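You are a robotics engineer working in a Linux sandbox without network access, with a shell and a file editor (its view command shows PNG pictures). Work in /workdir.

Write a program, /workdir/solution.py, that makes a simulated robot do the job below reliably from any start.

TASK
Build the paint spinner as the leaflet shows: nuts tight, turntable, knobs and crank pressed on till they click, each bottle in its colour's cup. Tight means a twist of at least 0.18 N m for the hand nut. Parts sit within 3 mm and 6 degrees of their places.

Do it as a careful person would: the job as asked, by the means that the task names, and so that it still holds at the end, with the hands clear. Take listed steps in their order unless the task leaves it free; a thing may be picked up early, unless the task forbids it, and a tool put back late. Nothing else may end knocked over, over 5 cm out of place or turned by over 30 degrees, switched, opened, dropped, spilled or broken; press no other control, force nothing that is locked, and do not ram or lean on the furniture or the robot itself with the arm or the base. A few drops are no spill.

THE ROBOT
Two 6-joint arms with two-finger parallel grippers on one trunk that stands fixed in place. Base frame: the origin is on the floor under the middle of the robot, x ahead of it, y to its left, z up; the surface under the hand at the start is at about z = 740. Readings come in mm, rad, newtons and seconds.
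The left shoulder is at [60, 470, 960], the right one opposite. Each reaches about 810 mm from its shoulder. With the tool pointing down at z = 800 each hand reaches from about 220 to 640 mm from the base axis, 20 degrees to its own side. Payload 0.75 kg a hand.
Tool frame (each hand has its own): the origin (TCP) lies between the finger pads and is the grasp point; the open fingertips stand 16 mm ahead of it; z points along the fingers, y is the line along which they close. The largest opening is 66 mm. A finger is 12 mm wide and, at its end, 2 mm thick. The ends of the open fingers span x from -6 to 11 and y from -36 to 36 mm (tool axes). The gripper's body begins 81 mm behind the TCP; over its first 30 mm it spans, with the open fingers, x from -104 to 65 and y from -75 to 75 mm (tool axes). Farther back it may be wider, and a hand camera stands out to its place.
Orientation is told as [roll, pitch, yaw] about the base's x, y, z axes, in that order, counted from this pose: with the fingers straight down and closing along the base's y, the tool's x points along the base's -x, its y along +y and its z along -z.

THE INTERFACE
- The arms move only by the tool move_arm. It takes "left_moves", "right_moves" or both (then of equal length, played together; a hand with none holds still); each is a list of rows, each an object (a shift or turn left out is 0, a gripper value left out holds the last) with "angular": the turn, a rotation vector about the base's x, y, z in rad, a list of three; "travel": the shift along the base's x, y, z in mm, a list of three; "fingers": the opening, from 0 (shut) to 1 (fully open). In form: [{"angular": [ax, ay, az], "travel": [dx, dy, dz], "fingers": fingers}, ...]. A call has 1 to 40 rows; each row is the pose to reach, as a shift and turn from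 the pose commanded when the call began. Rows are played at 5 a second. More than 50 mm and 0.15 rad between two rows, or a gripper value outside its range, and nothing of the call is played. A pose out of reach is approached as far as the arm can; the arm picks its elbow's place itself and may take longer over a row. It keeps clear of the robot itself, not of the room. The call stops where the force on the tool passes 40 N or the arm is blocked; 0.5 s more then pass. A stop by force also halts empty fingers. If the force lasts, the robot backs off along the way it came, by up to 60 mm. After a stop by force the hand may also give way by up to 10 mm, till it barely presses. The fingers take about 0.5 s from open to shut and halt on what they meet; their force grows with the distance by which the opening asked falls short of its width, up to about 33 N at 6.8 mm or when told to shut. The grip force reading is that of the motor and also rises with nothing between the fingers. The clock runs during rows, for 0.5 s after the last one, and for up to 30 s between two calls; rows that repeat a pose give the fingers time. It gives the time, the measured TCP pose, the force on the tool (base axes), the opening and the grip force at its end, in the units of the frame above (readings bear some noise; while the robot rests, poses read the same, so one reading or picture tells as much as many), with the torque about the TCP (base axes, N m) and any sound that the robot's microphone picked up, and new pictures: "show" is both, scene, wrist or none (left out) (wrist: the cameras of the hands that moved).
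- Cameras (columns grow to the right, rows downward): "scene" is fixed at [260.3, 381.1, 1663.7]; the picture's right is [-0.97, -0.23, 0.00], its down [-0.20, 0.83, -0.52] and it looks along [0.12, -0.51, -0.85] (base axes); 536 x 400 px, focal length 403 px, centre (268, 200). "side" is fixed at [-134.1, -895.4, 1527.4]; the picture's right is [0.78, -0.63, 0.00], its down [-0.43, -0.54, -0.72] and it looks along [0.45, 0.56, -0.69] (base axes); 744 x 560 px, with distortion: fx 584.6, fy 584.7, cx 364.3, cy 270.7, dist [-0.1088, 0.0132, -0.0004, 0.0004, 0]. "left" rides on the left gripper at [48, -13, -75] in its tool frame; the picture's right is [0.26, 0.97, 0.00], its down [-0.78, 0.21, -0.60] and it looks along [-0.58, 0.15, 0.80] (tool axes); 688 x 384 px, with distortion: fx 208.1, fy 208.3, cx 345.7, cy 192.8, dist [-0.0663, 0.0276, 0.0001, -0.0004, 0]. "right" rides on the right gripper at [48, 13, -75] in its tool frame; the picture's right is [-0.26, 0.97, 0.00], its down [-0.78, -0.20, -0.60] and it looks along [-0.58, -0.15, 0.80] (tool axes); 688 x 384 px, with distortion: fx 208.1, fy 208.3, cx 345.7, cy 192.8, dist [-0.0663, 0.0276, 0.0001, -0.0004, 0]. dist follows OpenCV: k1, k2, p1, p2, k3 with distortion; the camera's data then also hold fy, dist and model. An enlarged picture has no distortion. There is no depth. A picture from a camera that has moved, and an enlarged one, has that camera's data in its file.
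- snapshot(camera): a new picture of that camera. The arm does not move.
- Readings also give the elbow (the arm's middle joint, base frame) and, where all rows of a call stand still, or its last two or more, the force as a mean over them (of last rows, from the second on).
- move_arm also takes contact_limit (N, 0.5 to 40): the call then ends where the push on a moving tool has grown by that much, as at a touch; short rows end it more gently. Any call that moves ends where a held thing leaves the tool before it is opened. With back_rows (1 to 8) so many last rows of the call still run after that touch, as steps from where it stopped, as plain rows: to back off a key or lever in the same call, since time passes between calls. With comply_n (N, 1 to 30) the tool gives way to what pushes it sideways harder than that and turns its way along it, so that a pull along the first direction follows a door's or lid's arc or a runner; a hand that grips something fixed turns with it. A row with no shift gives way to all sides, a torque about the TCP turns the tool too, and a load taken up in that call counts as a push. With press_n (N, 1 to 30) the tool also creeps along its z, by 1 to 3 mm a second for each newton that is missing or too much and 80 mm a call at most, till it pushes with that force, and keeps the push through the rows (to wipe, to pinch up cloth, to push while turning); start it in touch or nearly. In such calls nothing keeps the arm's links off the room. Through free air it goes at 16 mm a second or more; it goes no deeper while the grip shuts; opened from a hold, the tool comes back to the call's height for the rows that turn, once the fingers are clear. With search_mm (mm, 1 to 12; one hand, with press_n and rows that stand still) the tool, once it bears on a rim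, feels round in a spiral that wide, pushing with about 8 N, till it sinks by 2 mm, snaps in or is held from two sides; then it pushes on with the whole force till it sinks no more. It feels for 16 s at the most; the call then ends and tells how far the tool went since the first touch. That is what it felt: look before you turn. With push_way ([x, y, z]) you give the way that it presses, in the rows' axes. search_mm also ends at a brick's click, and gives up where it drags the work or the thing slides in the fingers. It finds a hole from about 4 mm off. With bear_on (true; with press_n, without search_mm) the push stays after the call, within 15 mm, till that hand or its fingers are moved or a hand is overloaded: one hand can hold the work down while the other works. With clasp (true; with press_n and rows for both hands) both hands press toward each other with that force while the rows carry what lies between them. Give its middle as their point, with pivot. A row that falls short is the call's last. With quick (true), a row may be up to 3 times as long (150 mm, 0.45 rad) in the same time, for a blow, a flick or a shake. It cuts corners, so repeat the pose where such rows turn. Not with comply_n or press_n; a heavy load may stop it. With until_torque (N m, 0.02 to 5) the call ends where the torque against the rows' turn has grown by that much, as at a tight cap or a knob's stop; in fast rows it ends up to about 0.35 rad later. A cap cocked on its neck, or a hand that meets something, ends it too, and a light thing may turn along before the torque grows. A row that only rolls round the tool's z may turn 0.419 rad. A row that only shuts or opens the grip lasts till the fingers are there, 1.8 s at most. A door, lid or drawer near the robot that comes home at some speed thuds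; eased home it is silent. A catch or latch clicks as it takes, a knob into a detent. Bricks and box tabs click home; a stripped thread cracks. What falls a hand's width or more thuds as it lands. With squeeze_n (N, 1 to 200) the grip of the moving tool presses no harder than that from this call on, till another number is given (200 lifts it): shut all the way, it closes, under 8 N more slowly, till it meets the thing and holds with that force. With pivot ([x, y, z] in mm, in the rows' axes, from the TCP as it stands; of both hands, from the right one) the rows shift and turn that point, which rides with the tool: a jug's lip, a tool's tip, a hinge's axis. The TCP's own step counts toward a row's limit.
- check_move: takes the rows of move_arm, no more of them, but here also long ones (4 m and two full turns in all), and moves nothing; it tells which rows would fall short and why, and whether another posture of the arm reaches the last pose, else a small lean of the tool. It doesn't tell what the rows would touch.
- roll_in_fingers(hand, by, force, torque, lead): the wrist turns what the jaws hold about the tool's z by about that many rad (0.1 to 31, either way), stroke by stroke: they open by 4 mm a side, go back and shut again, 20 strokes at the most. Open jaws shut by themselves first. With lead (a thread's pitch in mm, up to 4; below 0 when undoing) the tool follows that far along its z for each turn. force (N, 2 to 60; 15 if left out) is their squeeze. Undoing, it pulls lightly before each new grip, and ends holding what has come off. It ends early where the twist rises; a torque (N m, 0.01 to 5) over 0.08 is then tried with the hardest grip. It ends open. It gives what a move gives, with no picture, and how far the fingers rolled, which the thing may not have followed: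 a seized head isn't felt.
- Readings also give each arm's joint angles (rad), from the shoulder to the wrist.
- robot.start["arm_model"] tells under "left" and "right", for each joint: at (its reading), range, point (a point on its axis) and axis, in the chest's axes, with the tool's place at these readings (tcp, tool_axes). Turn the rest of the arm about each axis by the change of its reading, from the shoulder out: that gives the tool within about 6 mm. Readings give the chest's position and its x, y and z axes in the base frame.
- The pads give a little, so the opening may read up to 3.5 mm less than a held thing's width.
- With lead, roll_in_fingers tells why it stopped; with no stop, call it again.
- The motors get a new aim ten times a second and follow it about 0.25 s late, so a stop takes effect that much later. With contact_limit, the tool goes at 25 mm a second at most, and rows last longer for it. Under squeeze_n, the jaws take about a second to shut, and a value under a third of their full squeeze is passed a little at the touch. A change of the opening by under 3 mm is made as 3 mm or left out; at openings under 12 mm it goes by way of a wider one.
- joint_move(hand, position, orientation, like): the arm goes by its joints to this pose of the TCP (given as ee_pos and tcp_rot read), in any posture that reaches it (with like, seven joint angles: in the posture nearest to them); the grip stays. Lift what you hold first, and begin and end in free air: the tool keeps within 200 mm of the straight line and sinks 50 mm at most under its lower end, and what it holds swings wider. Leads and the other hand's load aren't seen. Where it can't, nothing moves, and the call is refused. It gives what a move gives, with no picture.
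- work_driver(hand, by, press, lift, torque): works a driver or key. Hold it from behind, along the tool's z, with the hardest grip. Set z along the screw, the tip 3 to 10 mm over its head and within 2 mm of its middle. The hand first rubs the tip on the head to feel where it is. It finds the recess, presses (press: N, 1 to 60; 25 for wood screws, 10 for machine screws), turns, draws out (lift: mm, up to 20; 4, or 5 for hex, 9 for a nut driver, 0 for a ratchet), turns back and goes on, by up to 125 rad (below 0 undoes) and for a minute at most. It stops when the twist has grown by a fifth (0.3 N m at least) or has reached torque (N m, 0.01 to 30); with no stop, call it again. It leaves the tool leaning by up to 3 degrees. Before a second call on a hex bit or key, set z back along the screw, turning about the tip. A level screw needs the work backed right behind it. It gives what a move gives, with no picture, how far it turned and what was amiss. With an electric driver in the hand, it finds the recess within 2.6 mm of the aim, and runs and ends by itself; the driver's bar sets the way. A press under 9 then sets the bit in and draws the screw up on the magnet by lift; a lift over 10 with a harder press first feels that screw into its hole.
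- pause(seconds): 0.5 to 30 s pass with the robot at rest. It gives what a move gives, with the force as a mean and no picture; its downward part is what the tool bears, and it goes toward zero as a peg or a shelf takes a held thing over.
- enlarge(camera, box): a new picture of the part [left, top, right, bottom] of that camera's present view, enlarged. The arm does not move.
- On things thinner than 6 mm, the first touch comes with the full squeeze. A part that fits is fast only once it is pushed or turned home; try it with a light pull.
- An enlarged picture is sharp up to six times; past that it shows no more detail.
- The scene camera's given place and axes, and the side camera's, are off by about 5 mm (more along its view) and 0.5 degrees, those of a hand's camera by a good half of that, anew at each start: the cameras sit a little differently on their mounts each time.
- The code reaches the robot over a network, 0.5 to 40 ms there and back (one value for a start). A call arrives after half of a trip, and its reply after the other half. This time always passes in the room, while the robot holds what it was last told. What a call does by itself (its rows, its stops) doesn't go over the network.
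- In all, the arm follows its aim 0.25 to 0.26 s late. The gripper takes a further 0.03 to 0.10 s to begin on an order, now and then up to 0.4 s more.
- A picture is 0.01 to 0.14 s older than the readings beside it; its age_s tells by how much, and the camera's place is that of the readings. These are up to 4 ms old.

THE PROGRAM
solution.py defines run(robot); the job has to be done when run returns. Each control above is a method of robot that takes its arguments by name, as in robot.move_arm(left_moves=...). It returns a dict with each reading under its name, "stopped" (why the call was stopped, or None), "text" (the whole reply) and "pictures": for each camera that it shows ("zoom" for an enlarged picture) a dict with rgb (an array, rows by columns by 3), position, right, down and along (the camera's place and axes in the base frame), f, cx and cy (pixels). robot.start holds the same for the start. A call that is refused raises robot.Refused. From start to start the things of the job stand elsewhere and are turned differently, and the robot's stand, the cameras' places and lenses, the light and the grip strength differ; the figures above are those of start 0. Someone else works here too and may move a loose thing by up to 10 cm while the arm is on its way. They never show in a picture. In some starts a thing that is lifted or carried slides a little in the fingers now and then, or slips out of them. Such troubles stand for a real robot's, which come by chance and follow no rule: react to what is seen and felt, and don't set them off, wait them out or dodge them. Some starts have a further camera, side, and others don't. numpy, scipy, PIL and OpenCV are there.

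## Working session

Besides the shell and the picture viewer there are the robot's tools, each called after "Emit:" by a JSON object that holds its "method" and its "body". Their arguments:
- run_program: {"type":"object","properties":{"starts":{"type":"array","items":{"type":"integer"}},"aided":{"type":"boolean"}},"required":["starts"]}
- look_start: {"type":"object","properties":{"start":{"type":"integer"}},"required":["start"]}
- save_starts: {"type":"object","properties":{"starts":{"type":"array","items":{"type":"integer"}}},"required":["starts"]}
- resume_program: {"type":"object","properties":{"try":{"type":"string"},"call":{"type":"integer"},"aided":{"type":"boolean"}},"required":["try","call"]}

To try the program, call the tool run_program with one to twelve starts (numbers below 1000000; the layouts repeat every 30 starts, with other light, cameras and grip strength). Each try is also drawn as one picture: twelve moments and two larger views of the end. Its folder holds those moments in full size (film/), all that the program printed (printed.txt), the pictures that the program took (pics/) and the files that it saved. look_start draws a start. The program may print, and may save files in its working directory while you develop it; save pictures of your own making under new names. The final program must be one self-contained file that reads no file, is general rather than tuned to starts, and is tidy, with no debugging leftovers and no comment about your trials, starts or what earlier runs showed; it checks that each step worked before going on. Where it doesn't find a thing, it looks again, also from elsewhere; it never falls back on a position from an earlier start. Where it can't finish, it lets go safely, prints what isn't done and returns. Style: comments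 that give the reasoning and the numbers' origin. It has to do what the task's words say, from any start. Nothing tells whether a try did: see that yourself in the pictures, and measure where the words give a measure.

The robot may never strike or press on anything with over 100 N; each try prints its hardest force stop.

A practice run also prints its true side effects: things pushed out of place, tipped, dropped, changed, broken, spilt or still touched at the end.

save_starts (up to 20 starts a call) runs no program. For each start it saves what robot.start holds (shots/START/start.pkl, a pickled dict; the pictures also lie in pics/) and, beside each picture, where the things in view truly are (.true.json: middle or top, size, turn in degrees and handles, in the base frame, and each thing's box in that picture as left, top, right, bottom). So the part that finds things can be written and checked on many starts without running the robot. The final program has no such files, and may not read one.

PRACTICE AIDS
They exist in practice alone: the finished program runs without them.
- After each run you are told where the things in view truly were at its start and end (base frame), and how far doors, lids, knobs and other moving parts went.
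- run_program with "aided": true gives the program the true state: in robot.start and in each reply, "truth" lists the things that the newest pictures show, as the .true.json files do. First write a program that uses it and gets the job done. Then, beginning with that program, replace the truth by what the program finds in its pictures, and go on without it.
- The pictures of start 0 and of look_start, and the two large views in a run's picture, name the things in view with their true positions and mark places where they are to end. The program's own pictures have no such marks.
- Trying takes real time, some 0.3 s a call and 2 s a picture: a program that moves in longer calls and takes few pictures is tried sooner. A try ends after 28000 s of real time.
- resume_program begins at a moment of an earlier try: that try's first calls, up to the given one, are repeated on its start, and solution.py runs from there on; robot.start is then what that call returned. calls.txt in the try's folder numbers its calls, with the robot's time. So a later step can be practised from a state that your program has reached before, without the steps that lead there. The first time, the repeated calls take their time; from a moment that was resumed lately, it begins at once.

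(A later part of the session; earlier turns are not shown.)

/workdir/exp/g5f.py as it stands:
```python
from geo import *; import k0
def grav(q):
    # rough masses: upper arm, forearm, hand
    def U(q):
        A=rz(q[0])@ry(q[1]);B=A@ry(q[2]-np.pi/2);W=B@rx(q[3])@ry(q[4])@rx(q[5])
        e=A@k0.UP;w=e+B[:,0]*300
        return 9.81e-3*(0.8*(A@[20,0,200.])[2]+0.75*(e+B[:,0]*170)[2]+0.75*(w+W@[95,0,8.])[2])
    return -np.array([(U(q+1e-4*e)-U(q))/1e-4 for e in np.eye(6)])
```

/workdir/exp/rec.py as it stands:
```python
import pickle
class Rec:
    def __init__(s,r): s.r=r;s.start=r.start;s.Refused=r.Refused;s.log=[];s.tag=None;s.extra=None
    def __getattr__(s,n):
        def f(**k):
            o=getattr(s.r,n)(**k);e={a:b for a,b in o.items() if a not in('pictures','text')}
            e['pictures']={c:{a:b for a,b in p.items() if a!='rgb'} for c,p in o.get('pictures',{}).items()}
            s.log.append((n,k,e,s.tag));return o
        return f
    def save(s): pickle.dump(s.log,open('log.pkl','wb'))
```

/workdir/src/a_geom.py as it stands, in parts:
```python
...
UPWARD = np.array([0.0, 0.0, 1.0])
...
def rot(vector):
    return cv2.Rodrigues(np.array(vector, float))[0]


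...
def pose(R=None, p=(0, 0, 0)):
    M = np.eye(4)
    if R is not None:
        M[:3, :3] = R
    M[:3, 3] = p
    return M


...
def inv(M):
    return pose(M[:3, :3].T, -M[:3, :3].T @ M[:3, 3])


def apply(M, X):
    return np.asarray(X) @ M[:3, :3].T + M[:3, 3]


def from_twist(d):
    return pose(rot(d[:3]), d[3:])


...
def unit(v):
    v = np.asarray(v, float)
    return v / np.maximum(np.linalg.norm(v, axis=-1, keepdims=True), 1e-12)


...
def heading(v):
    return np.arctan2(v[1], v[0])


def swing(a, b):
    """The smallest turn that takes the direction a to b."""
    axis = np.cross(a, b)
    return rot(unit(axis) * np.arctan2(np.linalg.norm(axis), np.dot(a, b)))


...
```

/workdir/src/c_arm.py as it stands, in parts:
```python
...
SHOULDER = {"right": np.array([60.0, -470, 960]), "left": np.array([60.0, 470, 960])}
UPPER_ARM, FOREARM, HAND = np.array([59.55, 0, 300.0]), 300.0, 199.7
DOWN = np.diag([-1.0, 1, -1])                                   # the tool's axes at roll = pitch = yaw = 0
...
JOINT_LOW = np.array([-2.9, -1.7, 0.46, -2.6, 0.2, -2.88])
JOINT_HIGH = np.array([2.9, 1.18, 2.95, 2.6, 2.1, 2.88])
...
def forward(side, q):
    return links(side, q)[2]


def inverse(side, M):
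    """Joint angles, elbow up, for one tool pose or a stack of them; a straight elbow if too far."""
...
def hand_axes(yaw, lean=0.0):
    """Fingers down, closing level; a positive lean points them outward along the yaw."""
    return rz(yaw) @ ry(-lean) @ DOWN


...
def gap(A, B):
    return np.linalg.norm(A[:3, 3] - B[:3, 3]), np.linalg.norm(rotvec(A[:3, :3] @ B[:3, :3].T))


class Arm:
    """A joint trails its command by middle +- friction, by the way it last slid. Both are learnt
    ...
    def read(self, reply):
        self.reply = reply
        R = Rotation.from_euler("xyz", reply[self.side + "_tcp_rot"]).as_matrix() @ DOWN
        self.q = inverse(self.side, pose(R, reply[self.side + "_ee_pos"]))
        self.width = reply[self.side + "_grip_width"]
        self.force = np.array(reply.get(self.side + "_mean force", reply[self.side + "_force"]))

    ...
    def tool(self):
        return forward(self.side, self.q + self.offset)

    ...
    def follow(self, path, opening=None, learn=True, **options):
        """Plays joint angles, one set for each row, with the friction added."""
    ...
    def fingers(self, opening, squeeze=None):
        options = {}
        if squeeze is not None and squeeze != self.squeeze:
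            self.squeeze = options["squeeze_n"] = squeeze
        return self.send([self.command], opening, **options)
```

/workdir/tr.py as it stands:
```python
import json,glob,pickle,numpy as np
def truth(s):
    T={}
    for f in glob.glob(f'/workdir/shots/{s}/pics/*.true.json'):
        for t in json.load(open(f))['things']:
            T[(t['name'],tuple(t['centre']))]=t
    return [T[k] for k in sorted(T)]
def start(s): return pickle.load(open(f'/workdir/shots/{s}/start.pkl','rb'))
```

View /workdir/v/a.jpg

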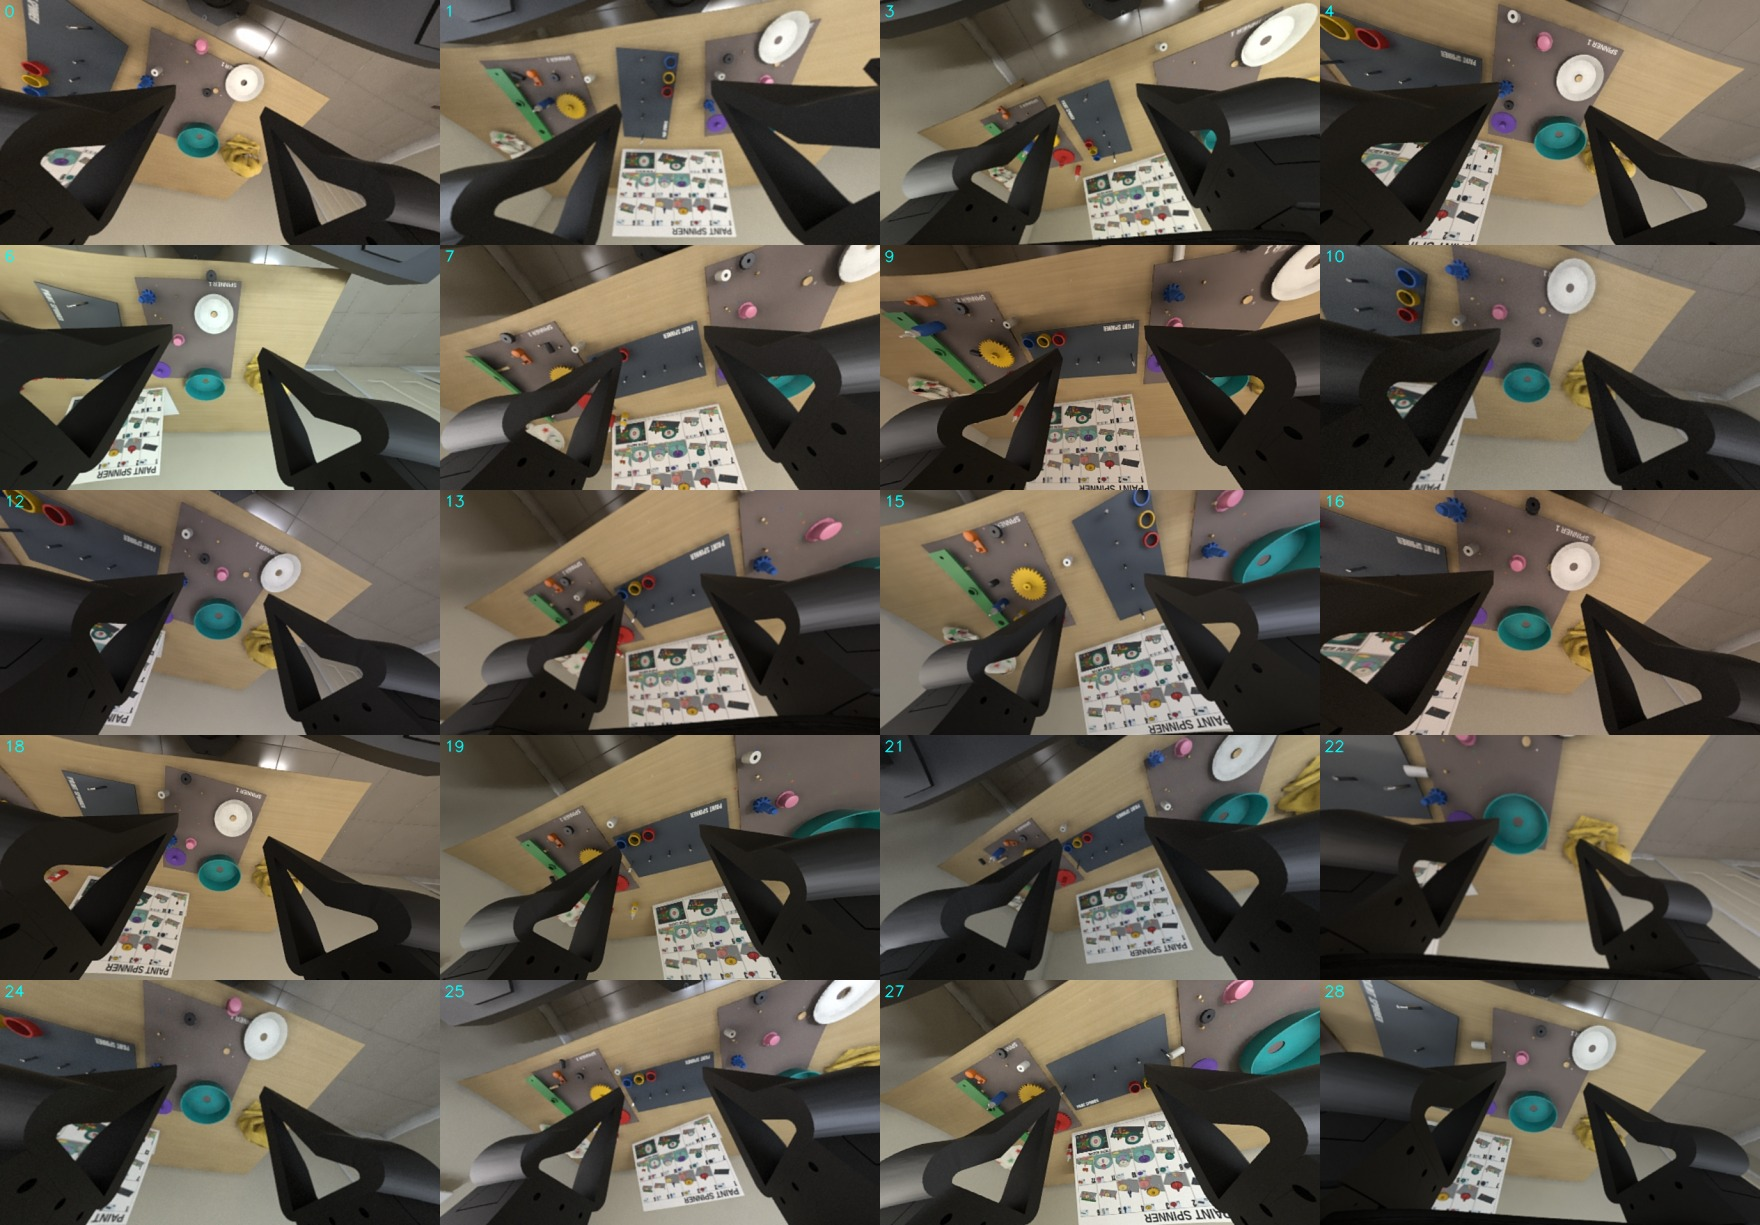

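```bash
cd /workdir && cat exp/e2.py; cat exp/e1.py | head -40; cat exp/g6.py; python3 - <<'E'
import pickle
L=pickle.load(open('/workdir/runs/005_start0/log.pkl','rb'))
print(type(L),len(L));
for i,e in enumerate(L):
    if i>50: print(i,[(x if not isinstance(x,dict) else list(x.keys())[:4]) for x in e] if not isinstance(e,dict) else (e.get('tag'),list(e.get('pictures',{}).keys())))
E
```

```text
def run(robot):
    log=[];th=list(robot.start['truth'])
    A=Arm(robot,'right',log);B=Arm(robot,'left',log)
    for cam in('scene','side'):
        p=robot.start['pictures'][cam];hsv=cv2.cvtColor(p['rgb'],cv2.COLOR_RGB2HSV)
        H,W=hsv.shape[:2]
        extra=[]
        g=[t for t in th if t['name']=='splash guard'][0]['centre']
        for nm,m in(('turntable',(hsv[...,0]>125)&(hsv[...,0]<145)&(hsv[...,1]>110)),('knob',(hsv[...,0]>158)&(hsv[...,0]<177)&(hsv[...,1]>70)&(hsv[...,1]<150)&(hsv[...,2]>120))):
            n,lab,st,ce=cv2.connectedComponentsWithStats(m.astype(np.uint8))
            if n>1: extra.append((nm,ce[1+np.argmax(st[1:,4])],80 if nm=='turntable' else 40))
        for nm,uv,sz in [(t['name'],proj(p,t['centre']),max(t['size'])) for t in th]+extra:
            w=max(W/6,sz*p['f']/1000*1.35);h=w*H/W
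            x=np.clip(uv[0]-w/2,0,W-w);y=np.clip(uv[1]-h/2,0,H-h)
            A.pic([x,y,x+w,y+h],cam,tag=nm)
    pickle.dump(log,open('log.pkl','wb'))
def run(robot):
    log=[];t0=time.time();print('began',time.strftime('%X'))
    print(type(robot.start['truth']),str(robot.start['truth'])[:300])
    th=robot.start['truth']
    if isinstance(th,dict): th=th['things']
    b=[t for t in th if t['name']=='spinner base'][0];c=np.array(b['centre']);c[2]=745
    A=Arm(robot,'right',log)
    r=robot.joint_move(hand='right',position=list(A.cmd[:3,3]-[30,0,20]),orientation=[0,0,0]);print(r['text'])
    A.cmd=T(DOWN,A.cmd[:3,3]-[30,0,20]);A.last=r
    rng=np.random.default_rng(1)
    az=np.arctan2(c[1]+470,c[0]-60);u=np.array([np.cos(az),np.sin(az),0])
    n=0
    while n<26:
        yaw=az+rng.uniform(-1,1)*(0.5 if n<14 else 2.0);lean=rng.uniform(-0.35,0.6)
        R=ori(yaw,lean)
        view=R@np.array([-0.8,0,0.6])*0+R@np.array([-0.2,0,0.98])
        p=c-view*rng.uniform(130,220)+np.r_[rng.uniform(-40,40,2),0]
        if p[2]<875 or p[0]>c[0]+20 or (p-c)@u>0: continue
        M=T(R,p);q=ik('right',M)
        if q is None or (q<LO+.1).any() or (q>HI-.1).any() or q[2]<0.7 or q[4]<0.3 or np.hypot(*(p-R[:,2]*200-SH['right'])[:2])<200: continue
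        A.go(M,f=1.0,hold=1);A.pic(tag='cal');n+=1
        if n in (3,6,9,12):
            A.pic([150,0,540,218],tag='zoom')
        if n in(2,5,16):
            for cam in('scene','side'):
                uv=proj(robot.start['pictures'][cam],p-R[:,2]*70);A.pic([max(0,uv[0]-110),max(0,uv[1]-85),uv[0]+110,uv[1]+85],cam,tag='grip') if 0<uv[0]<420 and 0<uv[1]<310 else 0
    pickle.dump(log,open('log.pkl','wb'));print('ended',time.strftime('%X'),time.time()-t0)
from geo import *
import k0
from tr import *
np.set_printoptions(precision=3,suppress=True,linewidth=170)
for h in('right','left'):
    M=[];F=[]
    for s in range(30):
        d=start(s);q=np.array(d['arm_model'][h]['at'])[[0,1,3,4,5,6]]*(np.array([-1,1,1,-1,1,-1]) if h=='left' else 1)
        m=inv(k0.fk(h,q))@V(d['pictures'][h]).pose;M.append(np.r_[rotvec(m),m[:3,3]]);F.append([d['pictures'][h]['f'],d['pictures'][h]['cx'],*d['pictures'][h]['rgb'].shape[:2],d[h+'_grip_width']])
    M=np.array(M);print(h,np.round(M.mean(0),4).tolist(),M.std(0),np.min(F,0),np.max(F,0))
def jacob(h,q):
    M=k0.fk(h,q);J=[]
    for e in np.eye(6):
        N=k0.fk(h,q+1e-6*e);J.append(np.r_[rotvec(N[:3,:3]@M[:3,:3].T),(N[:3,3]-M[:3,3])/1000]/1e-6)
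    return np.array(J).T
from g5f import grav
for s in(0,1,4,17):
    L=pickle.load(open(f'/workdir/runs/005_start{s}/log.pkl','rb'));E=[];Tq=[];G=[];Dq=[];pq=None
    for l in L:
        if 'cmd' in l:
            q=k0.readq('right',l['r'])
            if pq is not None:
                E.append(k0.ik('right',l['cmd'])-q);Tq.append(jacob('right',q).T@np.r_[l['r']['right_moment'],l['r']['right_force']]);G.append(grav(q));Dq.append(q-pq)
            pq=q
    E,Tq,G,Dq=map(np.array,(E,Tq,G,Dq));print(s)
    for j in range(6):
        A=np.c_[E[:,j],np.ones(len(E)),G[:,j]] if j in(1,2) else np.c_[E[:,j],np.ones(len(E))]
        k=np.linalg.lstsq(A,Tq[:,j],rcond=None)[0];o=' j%d tau fit %s res %.3f'%(j,k,(A@k-Tq[:,j]).std())
        ok=abs(Dq[:,j])>0.03;sg=np.sign(Dq[ok,j]);g=G[ok,j]
        A=np.c_[np.ones(ok.sum()),sg,g,sg*abs(g)] if j in(1,2) else np.c_[np.ones(ok.sum()),sg]
        k=np.linalg.lstsq(A,E[ok,j]*1e3,rcond=None)[0];print(o,'| lag',k,'res %.1f'%(A@k-E[ok,j]*1e3).std(),'g %.1f..%.1f'%(g.min(),g.max()))
<class 'list'> 62
51 ('cal', [])
52 (None, [])
53 ('cal', [])
54 (None, [])
55 ('cal', [])
56 (None, [])
57 ('cal', [])
58 (None, [])
59 ('cal', [])
60 (None, [])
61 ('cal', [])
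```

```bash
cd /workdir && python3 - <<'E'
import sys;sys.path.insert(0,'.')
from tr import *
import collections
R=collections.defaultdict(list)
for s in range(30):
    for t in truth(s):
        c=t['centre'];n=t['name']
        if n in('spacer','hand nut'): n+=' L' if c[1]>[x for x in truth(s) if x['name']=='spinner base'][0]['centre'][1] else ' R'
        R[n].append([c[0],c[1],np.hypot(c[0]-60,c[1]+470),np.degrees(np.arctan2(c[1]+470,c[0]-60)),np.hypot(c[0]-60,c[1]-470),np.degrees(np.arctan2(c[1]-470,c[0]-60))])
for n,v in R.items():
    v=np.array(v);print('%-16s %2d'%(n,len(v)),'  '.join('%5.0f..%4.0f'%(a,b) for a,b in zip(v.min(0),v.max(0))))
for s in range(30):
    b=[x for x in truth(s) if x['name']=='spinner base'][0];a=np.radians(b['yaw']);Rm=np.array([[np.cos(a),-np.sin(a)],[np.sin(a),np.cos(a)]])
    P=np.array([(-137.5,10),(-45,10),(15,10),(75,10),(137.5,10),(48,-63),(132,-63)])@Rm.T+b['centre'][:2]
    print('%2d'%s,b['centre'][:2],b['yaw'],'R',np.linalg.norm(P-(60,-470),axis=1).astype(int),'L',np.linalg.norm(P-(60,470),axis=1).astype(int))
d=start(0);print([k for k in d]);print(d['pictures']['right'].keys())
E
cat runs/007_start0/calls.txt | head -3; ls runs/007_start0/pics | tail -4; cat runs/007_start0/pics/$(ls runs/007_start0/pics | grep json | tail -1) | head -c 600
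```

```text
crank            30   193.. 609   -665..-409    205.. 551    -51..  10    933..1156    -83.. -58
crank gear       30   426.. 710   -610..-307    383.. 661    -17..  16    947..1177    -71.. -52
crank grip       30   253.. 710   -812..-425    240.. 662    -44..   9    944..1340    -80.. -59
double gear      30   310.. 553   -611..-326    264.. 498    -22..  18    901..1137    -76.. -59
gear bridge      30   288.. 608   -780..-489    340.. 555    -48..  -2   1066..1296    -79.. -61
hand nut R       30   201.. 549   -691..-356    156.. 493    -44..  25    861..1186    -82.. -61
hand nut L       30   255.. 558   -107.. 360    484.. 896     45..  74    311.. 684    -66.. -18
paper dish       30   258.. 486     86.. 344    644.. 912     53..  76    241.. 572    -51.. -17
spacer R         30   240.. 568   -581..-228    180.. 536    -20..  36    776..1137    -79.. -57
spacer L         30   287.. 530   -174.. 123    410.. 713     36..  66    460.. 758    -68.. -41
spindle gear     30   277.. 554   -184.. 127    368.. 721     37..  69    432.. 754    -71.. -40
spinner base     30   400.. 567   -336.. -80    375.. 631     18..  44    691.. 913    -66.. -48
splash guard     30   484.. 663    -31.. 317    675.. 960     38..  61    463.. 757    -44.. -17
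squeeze bottle   90   302.. 813   -835..-245    262.. 753    -47..  18    934..1393    -78.. -47
 0 [434.0, -289.0] -26.0 R [357 397 432 472 518 402 469] L [735 804 852 900 953 922 989]
 1 [432.0, -273.0] 161.0 R [518 446 403 365 333 441 401] L [940 870 827 786 746 752 694]
 2 [476.0, -147.0] -5.0 R [444 501 544 590 640 525 596] L [657 708 746 786 830 823 878]
 3 [557.0, -210.0] 6.0 R [440 523 578 634 693 587 669] L [772 811 841 874 911 920 966]
 4 [467.0, -191.0] -91.0 R [590 528 493 462 438 414 372] L [670 744 794 845 899 786 862]
 5 [466.0, -285.0] -94.0 R [533 477 448 425 409 368 338] L [750 825 875 926 980 867 943]
 6 [545.0, -150.0] 0.0 R [479 550 599 650 704 591 668] L [702 752 788 828 871 866 920]
 7 [480.0, -189.0] -84.0 R [589 536 507 484 467 427 397] L [666 746 799 853 910 800 879]
 8 [485.0, -322.0] -4.0 R [333 413 467 523 582 475 557] L [ 824  866  898  932  971  977 1025]
 9 [473.0, -230.0] -96.0 R [576 513 477 446 421 398 355] L [713 783 830 879 932 817 890]
10 [499.0, -170.0] 162.0 R [618 552 514 480 451 557 520] L [894 818 770 724 679 699 633]
11 [400.0, -311.0] 172.0 R [492 408 357 308 263 377 324] L [938 884 852 824 797 773 733]
12 [462.0, -276.0] -99.0 R [543 481 446 417 394 367 327] L [749 818 865 913 965 851 923]
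13 [486.0, -80.0] -78.0 R [665 609 578 552 531 499 463] L [580 660 713 767 825 715 795]
14 [506.0, -175.0] -99.0 R [641 573 532 495 462 455 402] L [699 759 801 846 894 779 847]
15 [458.0, -334.0] -173.0 R [554 462 403 345 284 393 317] L [960 922 901 884 871 822 800]
16 [488.0, -324.0] -92.0 R [525 479 456 441 433 376 360] L [ 792  868  920  972 1027  915  991]
17 [412.0, -336.0] -3.0 R [263 340 394 449 508 402 484] L [817 851 877 906 940 957 998]
18 [526.0, -137.0] 5.0 R [466 539 590 643 698 587 665] L [691 733 765 800 839 844 892]
19 [500.0, -85.0] -79.0 R [672 616 586 559 538 506 471] L [595 673 726 779 836 726 804]
20 [528.0, -96.0] -77.0 R [678 628 601 580 563 521 493] L [619 699 752 806 863 753 832]
21 [482.0, -125.0] -79.0 R [629 576 547 523 504 467 435] L [611 693 747 802 860 751 831]
22 [490.0, -85.0] -80.0 R [667 610 578 550 527 498 460] L [589 667 720 773 830 719 798]
23 [567.0, -95.0] -20.0 R [575 615 647 682 723 609 666] L [635 714 767 821 878 831 905]
24 [519.0, -319.0] -91.0 R [552 508 488 473 466 408 394] L [ 804  880  930  982 1037  924 1000]
25 [494.0, -207.0] -90.0 R [597 540 508 482 461 428 393] L [698 772 822 873 927 814 890]
26 [483.0, -263.0] -174.0 R [599 510 453 397 340 453 383] L [919 874 849 828 809 769 741]
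27 [440.0, -107.0] 95.0 R [443 490 527 568 614 604 660] L [810 726 672 620 567 683 616]
28 [486.0, -234.0] -12.0 R [401 461 504 551 603 488 561] L [727 785 826 869 915 901 960]
29 [490.0, -87.0] -81.0 R [667 609 576 548 524 496 458] L [592 669 721 774 831 719 798]
['stopped', 'text', 't', 'left_ee_pos', 'left_tcp_rot', 'left_force', 'left_moment', 'left_grip_width', 'left_finger_force', 'left_joint angles', 'left_elbow', 'right_ee_pos', 'right_tcp_rot', 'right_force', 'right_moment', 'right_grip_width', 'right_finger_force', 'right_joint angles', 'right_elbow', 'chest position', 'chest axes', 'pictures', 'arm_model']
dict_keys(['position', 'right', 'down', 'along', 'f', 'cx', 'cy', 'fy', 'dist', 'model', 'age_s', 'rgb'])
1 2.8 s move_arm
2 3.9 s move_arm
3 4.7 s move_arm
118_zoom.json
118_zoom.png
123_side.json
123_side.png
{"position": [-134.1, -895.4, 1527.4], "right": [0.7801, -0.6257, 0.0], "down": [-0.433, -0.5398, -0.7219], "along": [0.4517, 0.5631, -0.692], "f": 584.6, "cx": 364.3, "cy": 270.7, "fy": 584.7, "dist": [-0.1088, 0.0132, -0.0004, 0.0004, 0], "model": "radial", "age_s": 0.064}
```

```bash
cd /workdir && cat > exp/e5.py <<'E'
MOUNT={'right':from_twist(np.array([-0.4491,-0.5833,1.7598,47.295,13.22,-72.91])),'left':from_twist(np.array([-0.5447,-0.419,1.2632,48.04,-13.11,-75.31]))}
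def ok(side,M):
    q=inverse(side,M);return (q>JOINT_LOW).all() and (q<JOINT_HIGH).all() and gap(forward(side,q),M)[0]<1
def run(robot):
    robot=Rec(robot);th=list(robot.start['truth']);As={s:Arm(robot,s) for s in('right','left')}
    CLEAR=unit([-0.24,0,1])
    def goto(A,M):
        q=inverse(A.side,M) if M.shape==(4,4) else M
        n=int(max(gap(A.tool,forward(A.side,q))[0]/42,abs(q-A.q).max()/0.12))+1
        A.follow([A.q+(q-A.q)*s for s in list(np.arange(1,n+1)/n)+[1,1]],66,learn=False)
    def zoom(A,X,size,tag):
        p=apply(inv(A.tool@MOUNT[A.side]),X);uv=p[:2]/p[2]*208+(345.7,192.8);w=min(max(size*208/p[2],688/6),688);h=w*384/688
        x=np.clip(uv[0]-w/2,0,688-w);y=np.clip(uv[1]-h/2,0,384-h);robot.tag=tag
        r=robot.enlarge(camera=A.side,box=[float(x),float(y),float(x+w),float(y+h)]);robot.tag=None;return r['pictures']['zoom']
    def snap(A,tag):
        robot.tag=tag;r=robot.snapshot(camera=A.side);robot.tag=None;return r['pictures'][A.side]
    def view(A,X,d,yaw,lean):
        R=hand_axes(yaw,lean);return pose(R,X-R@CLEAR*d-R@MOUNT[A.side][:3,3])
    park={'right':np.array([-0.6,-0.5,1.9,0,1.6,0]),'left':np.array([0.5,-0.5,1.9,0,1.6,0])}
    c=np.array([t for t in th if t['name']=='spinner base'][0]['centre']);c[2]=748
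    goto(As['left'],park['left'])
    for side,A in As.items():
        S=SHOULDER[side];az=heading(c-S);sg=1 if side=='right' else -1
        for r,da,z,roll in((330,0,1120,0),(430,-0.25,1130,0.9),(250,-0.45,1200,1.9),(420,0,1290,2.5),(280,0.4,1230,0.6),(450,0.25,1150,-0.7),(230,0.1,1100,-1.6),(380,-0.1,1260,-2.4),(300,-0.6,1120,-0.6),(470,0,1200,0)):
            w=S+[r*np.cos(az+da*sg),r*np.sin(az+da*sg),z-960];R=swing(-UPWARD,unit(c-w))@hand_axes(az+roll)
            for _ in range(4): R=swing(R@CLEAR,unit(c-w-R@(MOUNT[side][:3,3]+[0,0,HAND])))@R
            M=pose(R,w+R[:,2]*HAND)
            if not ok(side,M): print('skip',side,r,da);continue
            goto(A,M);zoom(A,c,480,'cal')
        for a in (-0.75,-0.3,0.15,0.6,1.05) if side=='right' else (-0.2,-0.55,-0.9,-1.25):
            for k,(r,lean) in enumerate(((250,-0.05),(420,0.05),(560,0.25))):
                M=pose(hand_axes(a,lean),S+[r*np.cos(a),r*np.sin(a),60])
                goto(A,M);robot.tag='survey';robot.enlarge(camera=side,box=[170,0,520,195]);robot.tag=None
                if k==2: snap(A,'wide')
                if k==1 and a in(0.15,-0.9):
                    for o in(66,44,22,0):
                        A.fingers(o);snap(A,'fingers');robot.tag='tips';robot.enlarge(camera=side,box=[230,90,470,224]);robot.tag=None
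        items=[(t['name'],np.array(t['centre'],float),max(t['size'])) for t in th if t['name']!='spinner base']
        if side=='left':
            g=[t for t in th if t['name']=='splash guard'][0]['centre'];X=np.array([420,(g[1]+c[1]+250)/2,750.])
            goto(A,view(A,X,400,-0.5,0));p=zoom(A,X,700,'find');hsv=cv2.cvtColor(p['rgb'],cv2.COLOR_RGB2HSV)
            for nm,m,sz in(('turntable',(hsv[...,0]>122)&(hsv[...,0]<148)&(hsv[...,1]>100),80),('knob',(hsv[...,0]>155)&(hsv[...,0]<177)&(hsv[...,1]>60)&(hsv[...,1]<170)&(hsv[...,2]>110),36)):
                n,lab,st,ce=cv2.connectedComponentsWithStats(m.astype(np.uint8))
                if n>1:
                    u=ce[1+np.argmax(st[1:,4])];d=np.array([p['right'],p['down'],p['along']]).T@[(u[0]-p['cx'])/p['f'],(u[1]-p['cy'])/p['f'],1]
                    items.append((nm,p['position']+d*(755-p['position'][2])/d[2],sz))
        items=[i for i in items if (np.linalg.norm(i[1]-SHOULDER['right'])<680 or i[1][1]<-200)==(side=='right')]
        for nm,X,sz in sorted(items,key=lambda i:heading(i[1]-S)):
            a=heading(X-S);n=0
            for d,yaw,lean in((200,0,-0.1),(215,0.8,0.3),(215,-0.8,0.3),(300,0,0.75),(260,1.2,0.6),(260,-1.2,0.6),(230,0,0.3),(230,0.4,0.45)):
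                M=view(A,X,d+0.3*sz,a+yaw,lean)
                if ok(side,M) and M[2,3]>848 and M[0,3]<620 and np.hypot(*(M[:3,3]-S)[:2])>200 and n<3:
                    goto(A,M);zoom(A,X,sz*1.8+70,nm);n+=1
        goto(A,park[side])
    robot.save()
E
cat src/a_geom.py src/c_arm.py exp/rec.py exp/e5.py > solution.py
cat > exp/fake.py <<'E'
import sys;sys.path.insert(0,'/workdir')
from tr import *
exec(open('/workdir/solution.py').read())
class Fake:
    Refused=Exception
    def __init__(s,n):
        s.start=start(n);s.start['truth']=truth(n);s.M={h:pose(Rotation.from_euler('xyz',s.start[h+'_tcp_rot']).as_matrix()@DOWN,s.start[h+'_ee_pos']) for h in('left','right')};s.n=0;s.t=0
    def rep(s,cam=None):
        o=dict(s.start);o['stopped']=None
        for h,M in s.M.items(): o[h+'_ee_pos']=M[:3,3].tolist();o[h+'_tcp_rot']=Rotation.from_matrix(M[:3,:3]@DOWN).as_euler('xyz').tolist()
        o['pictures']={**o['pictures'],'zoom':o['pictures']['left']};return o
    def move_arm(s,**k):
        for h in s.M:
            if h+'_moves' in k: r=k[h+'_moves'][-1];s.M[h]=pose(rot(r['angular'])@s.M[h][:3,:3],s.M[h][:3,3]+r['travel']);s.t+=0.5+0.2*len(k[h+'_moves'])
        return s.rep()
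    def enlarge(s,**k): s.n+=1;return s.rep()
    snapshot=enlarge
import os;os.chdir('/tmp')
for n in (0,7,11,23): f=Fake(n);run(f);print(n,f.n,f.t)
E
python3 exp/fake.py
```

```text
0 117 331.4999999999998
7 121 342.69999999999976
11 110 303.3999999999997
skip right 230 0.1
23 119 337.5000000000001
```

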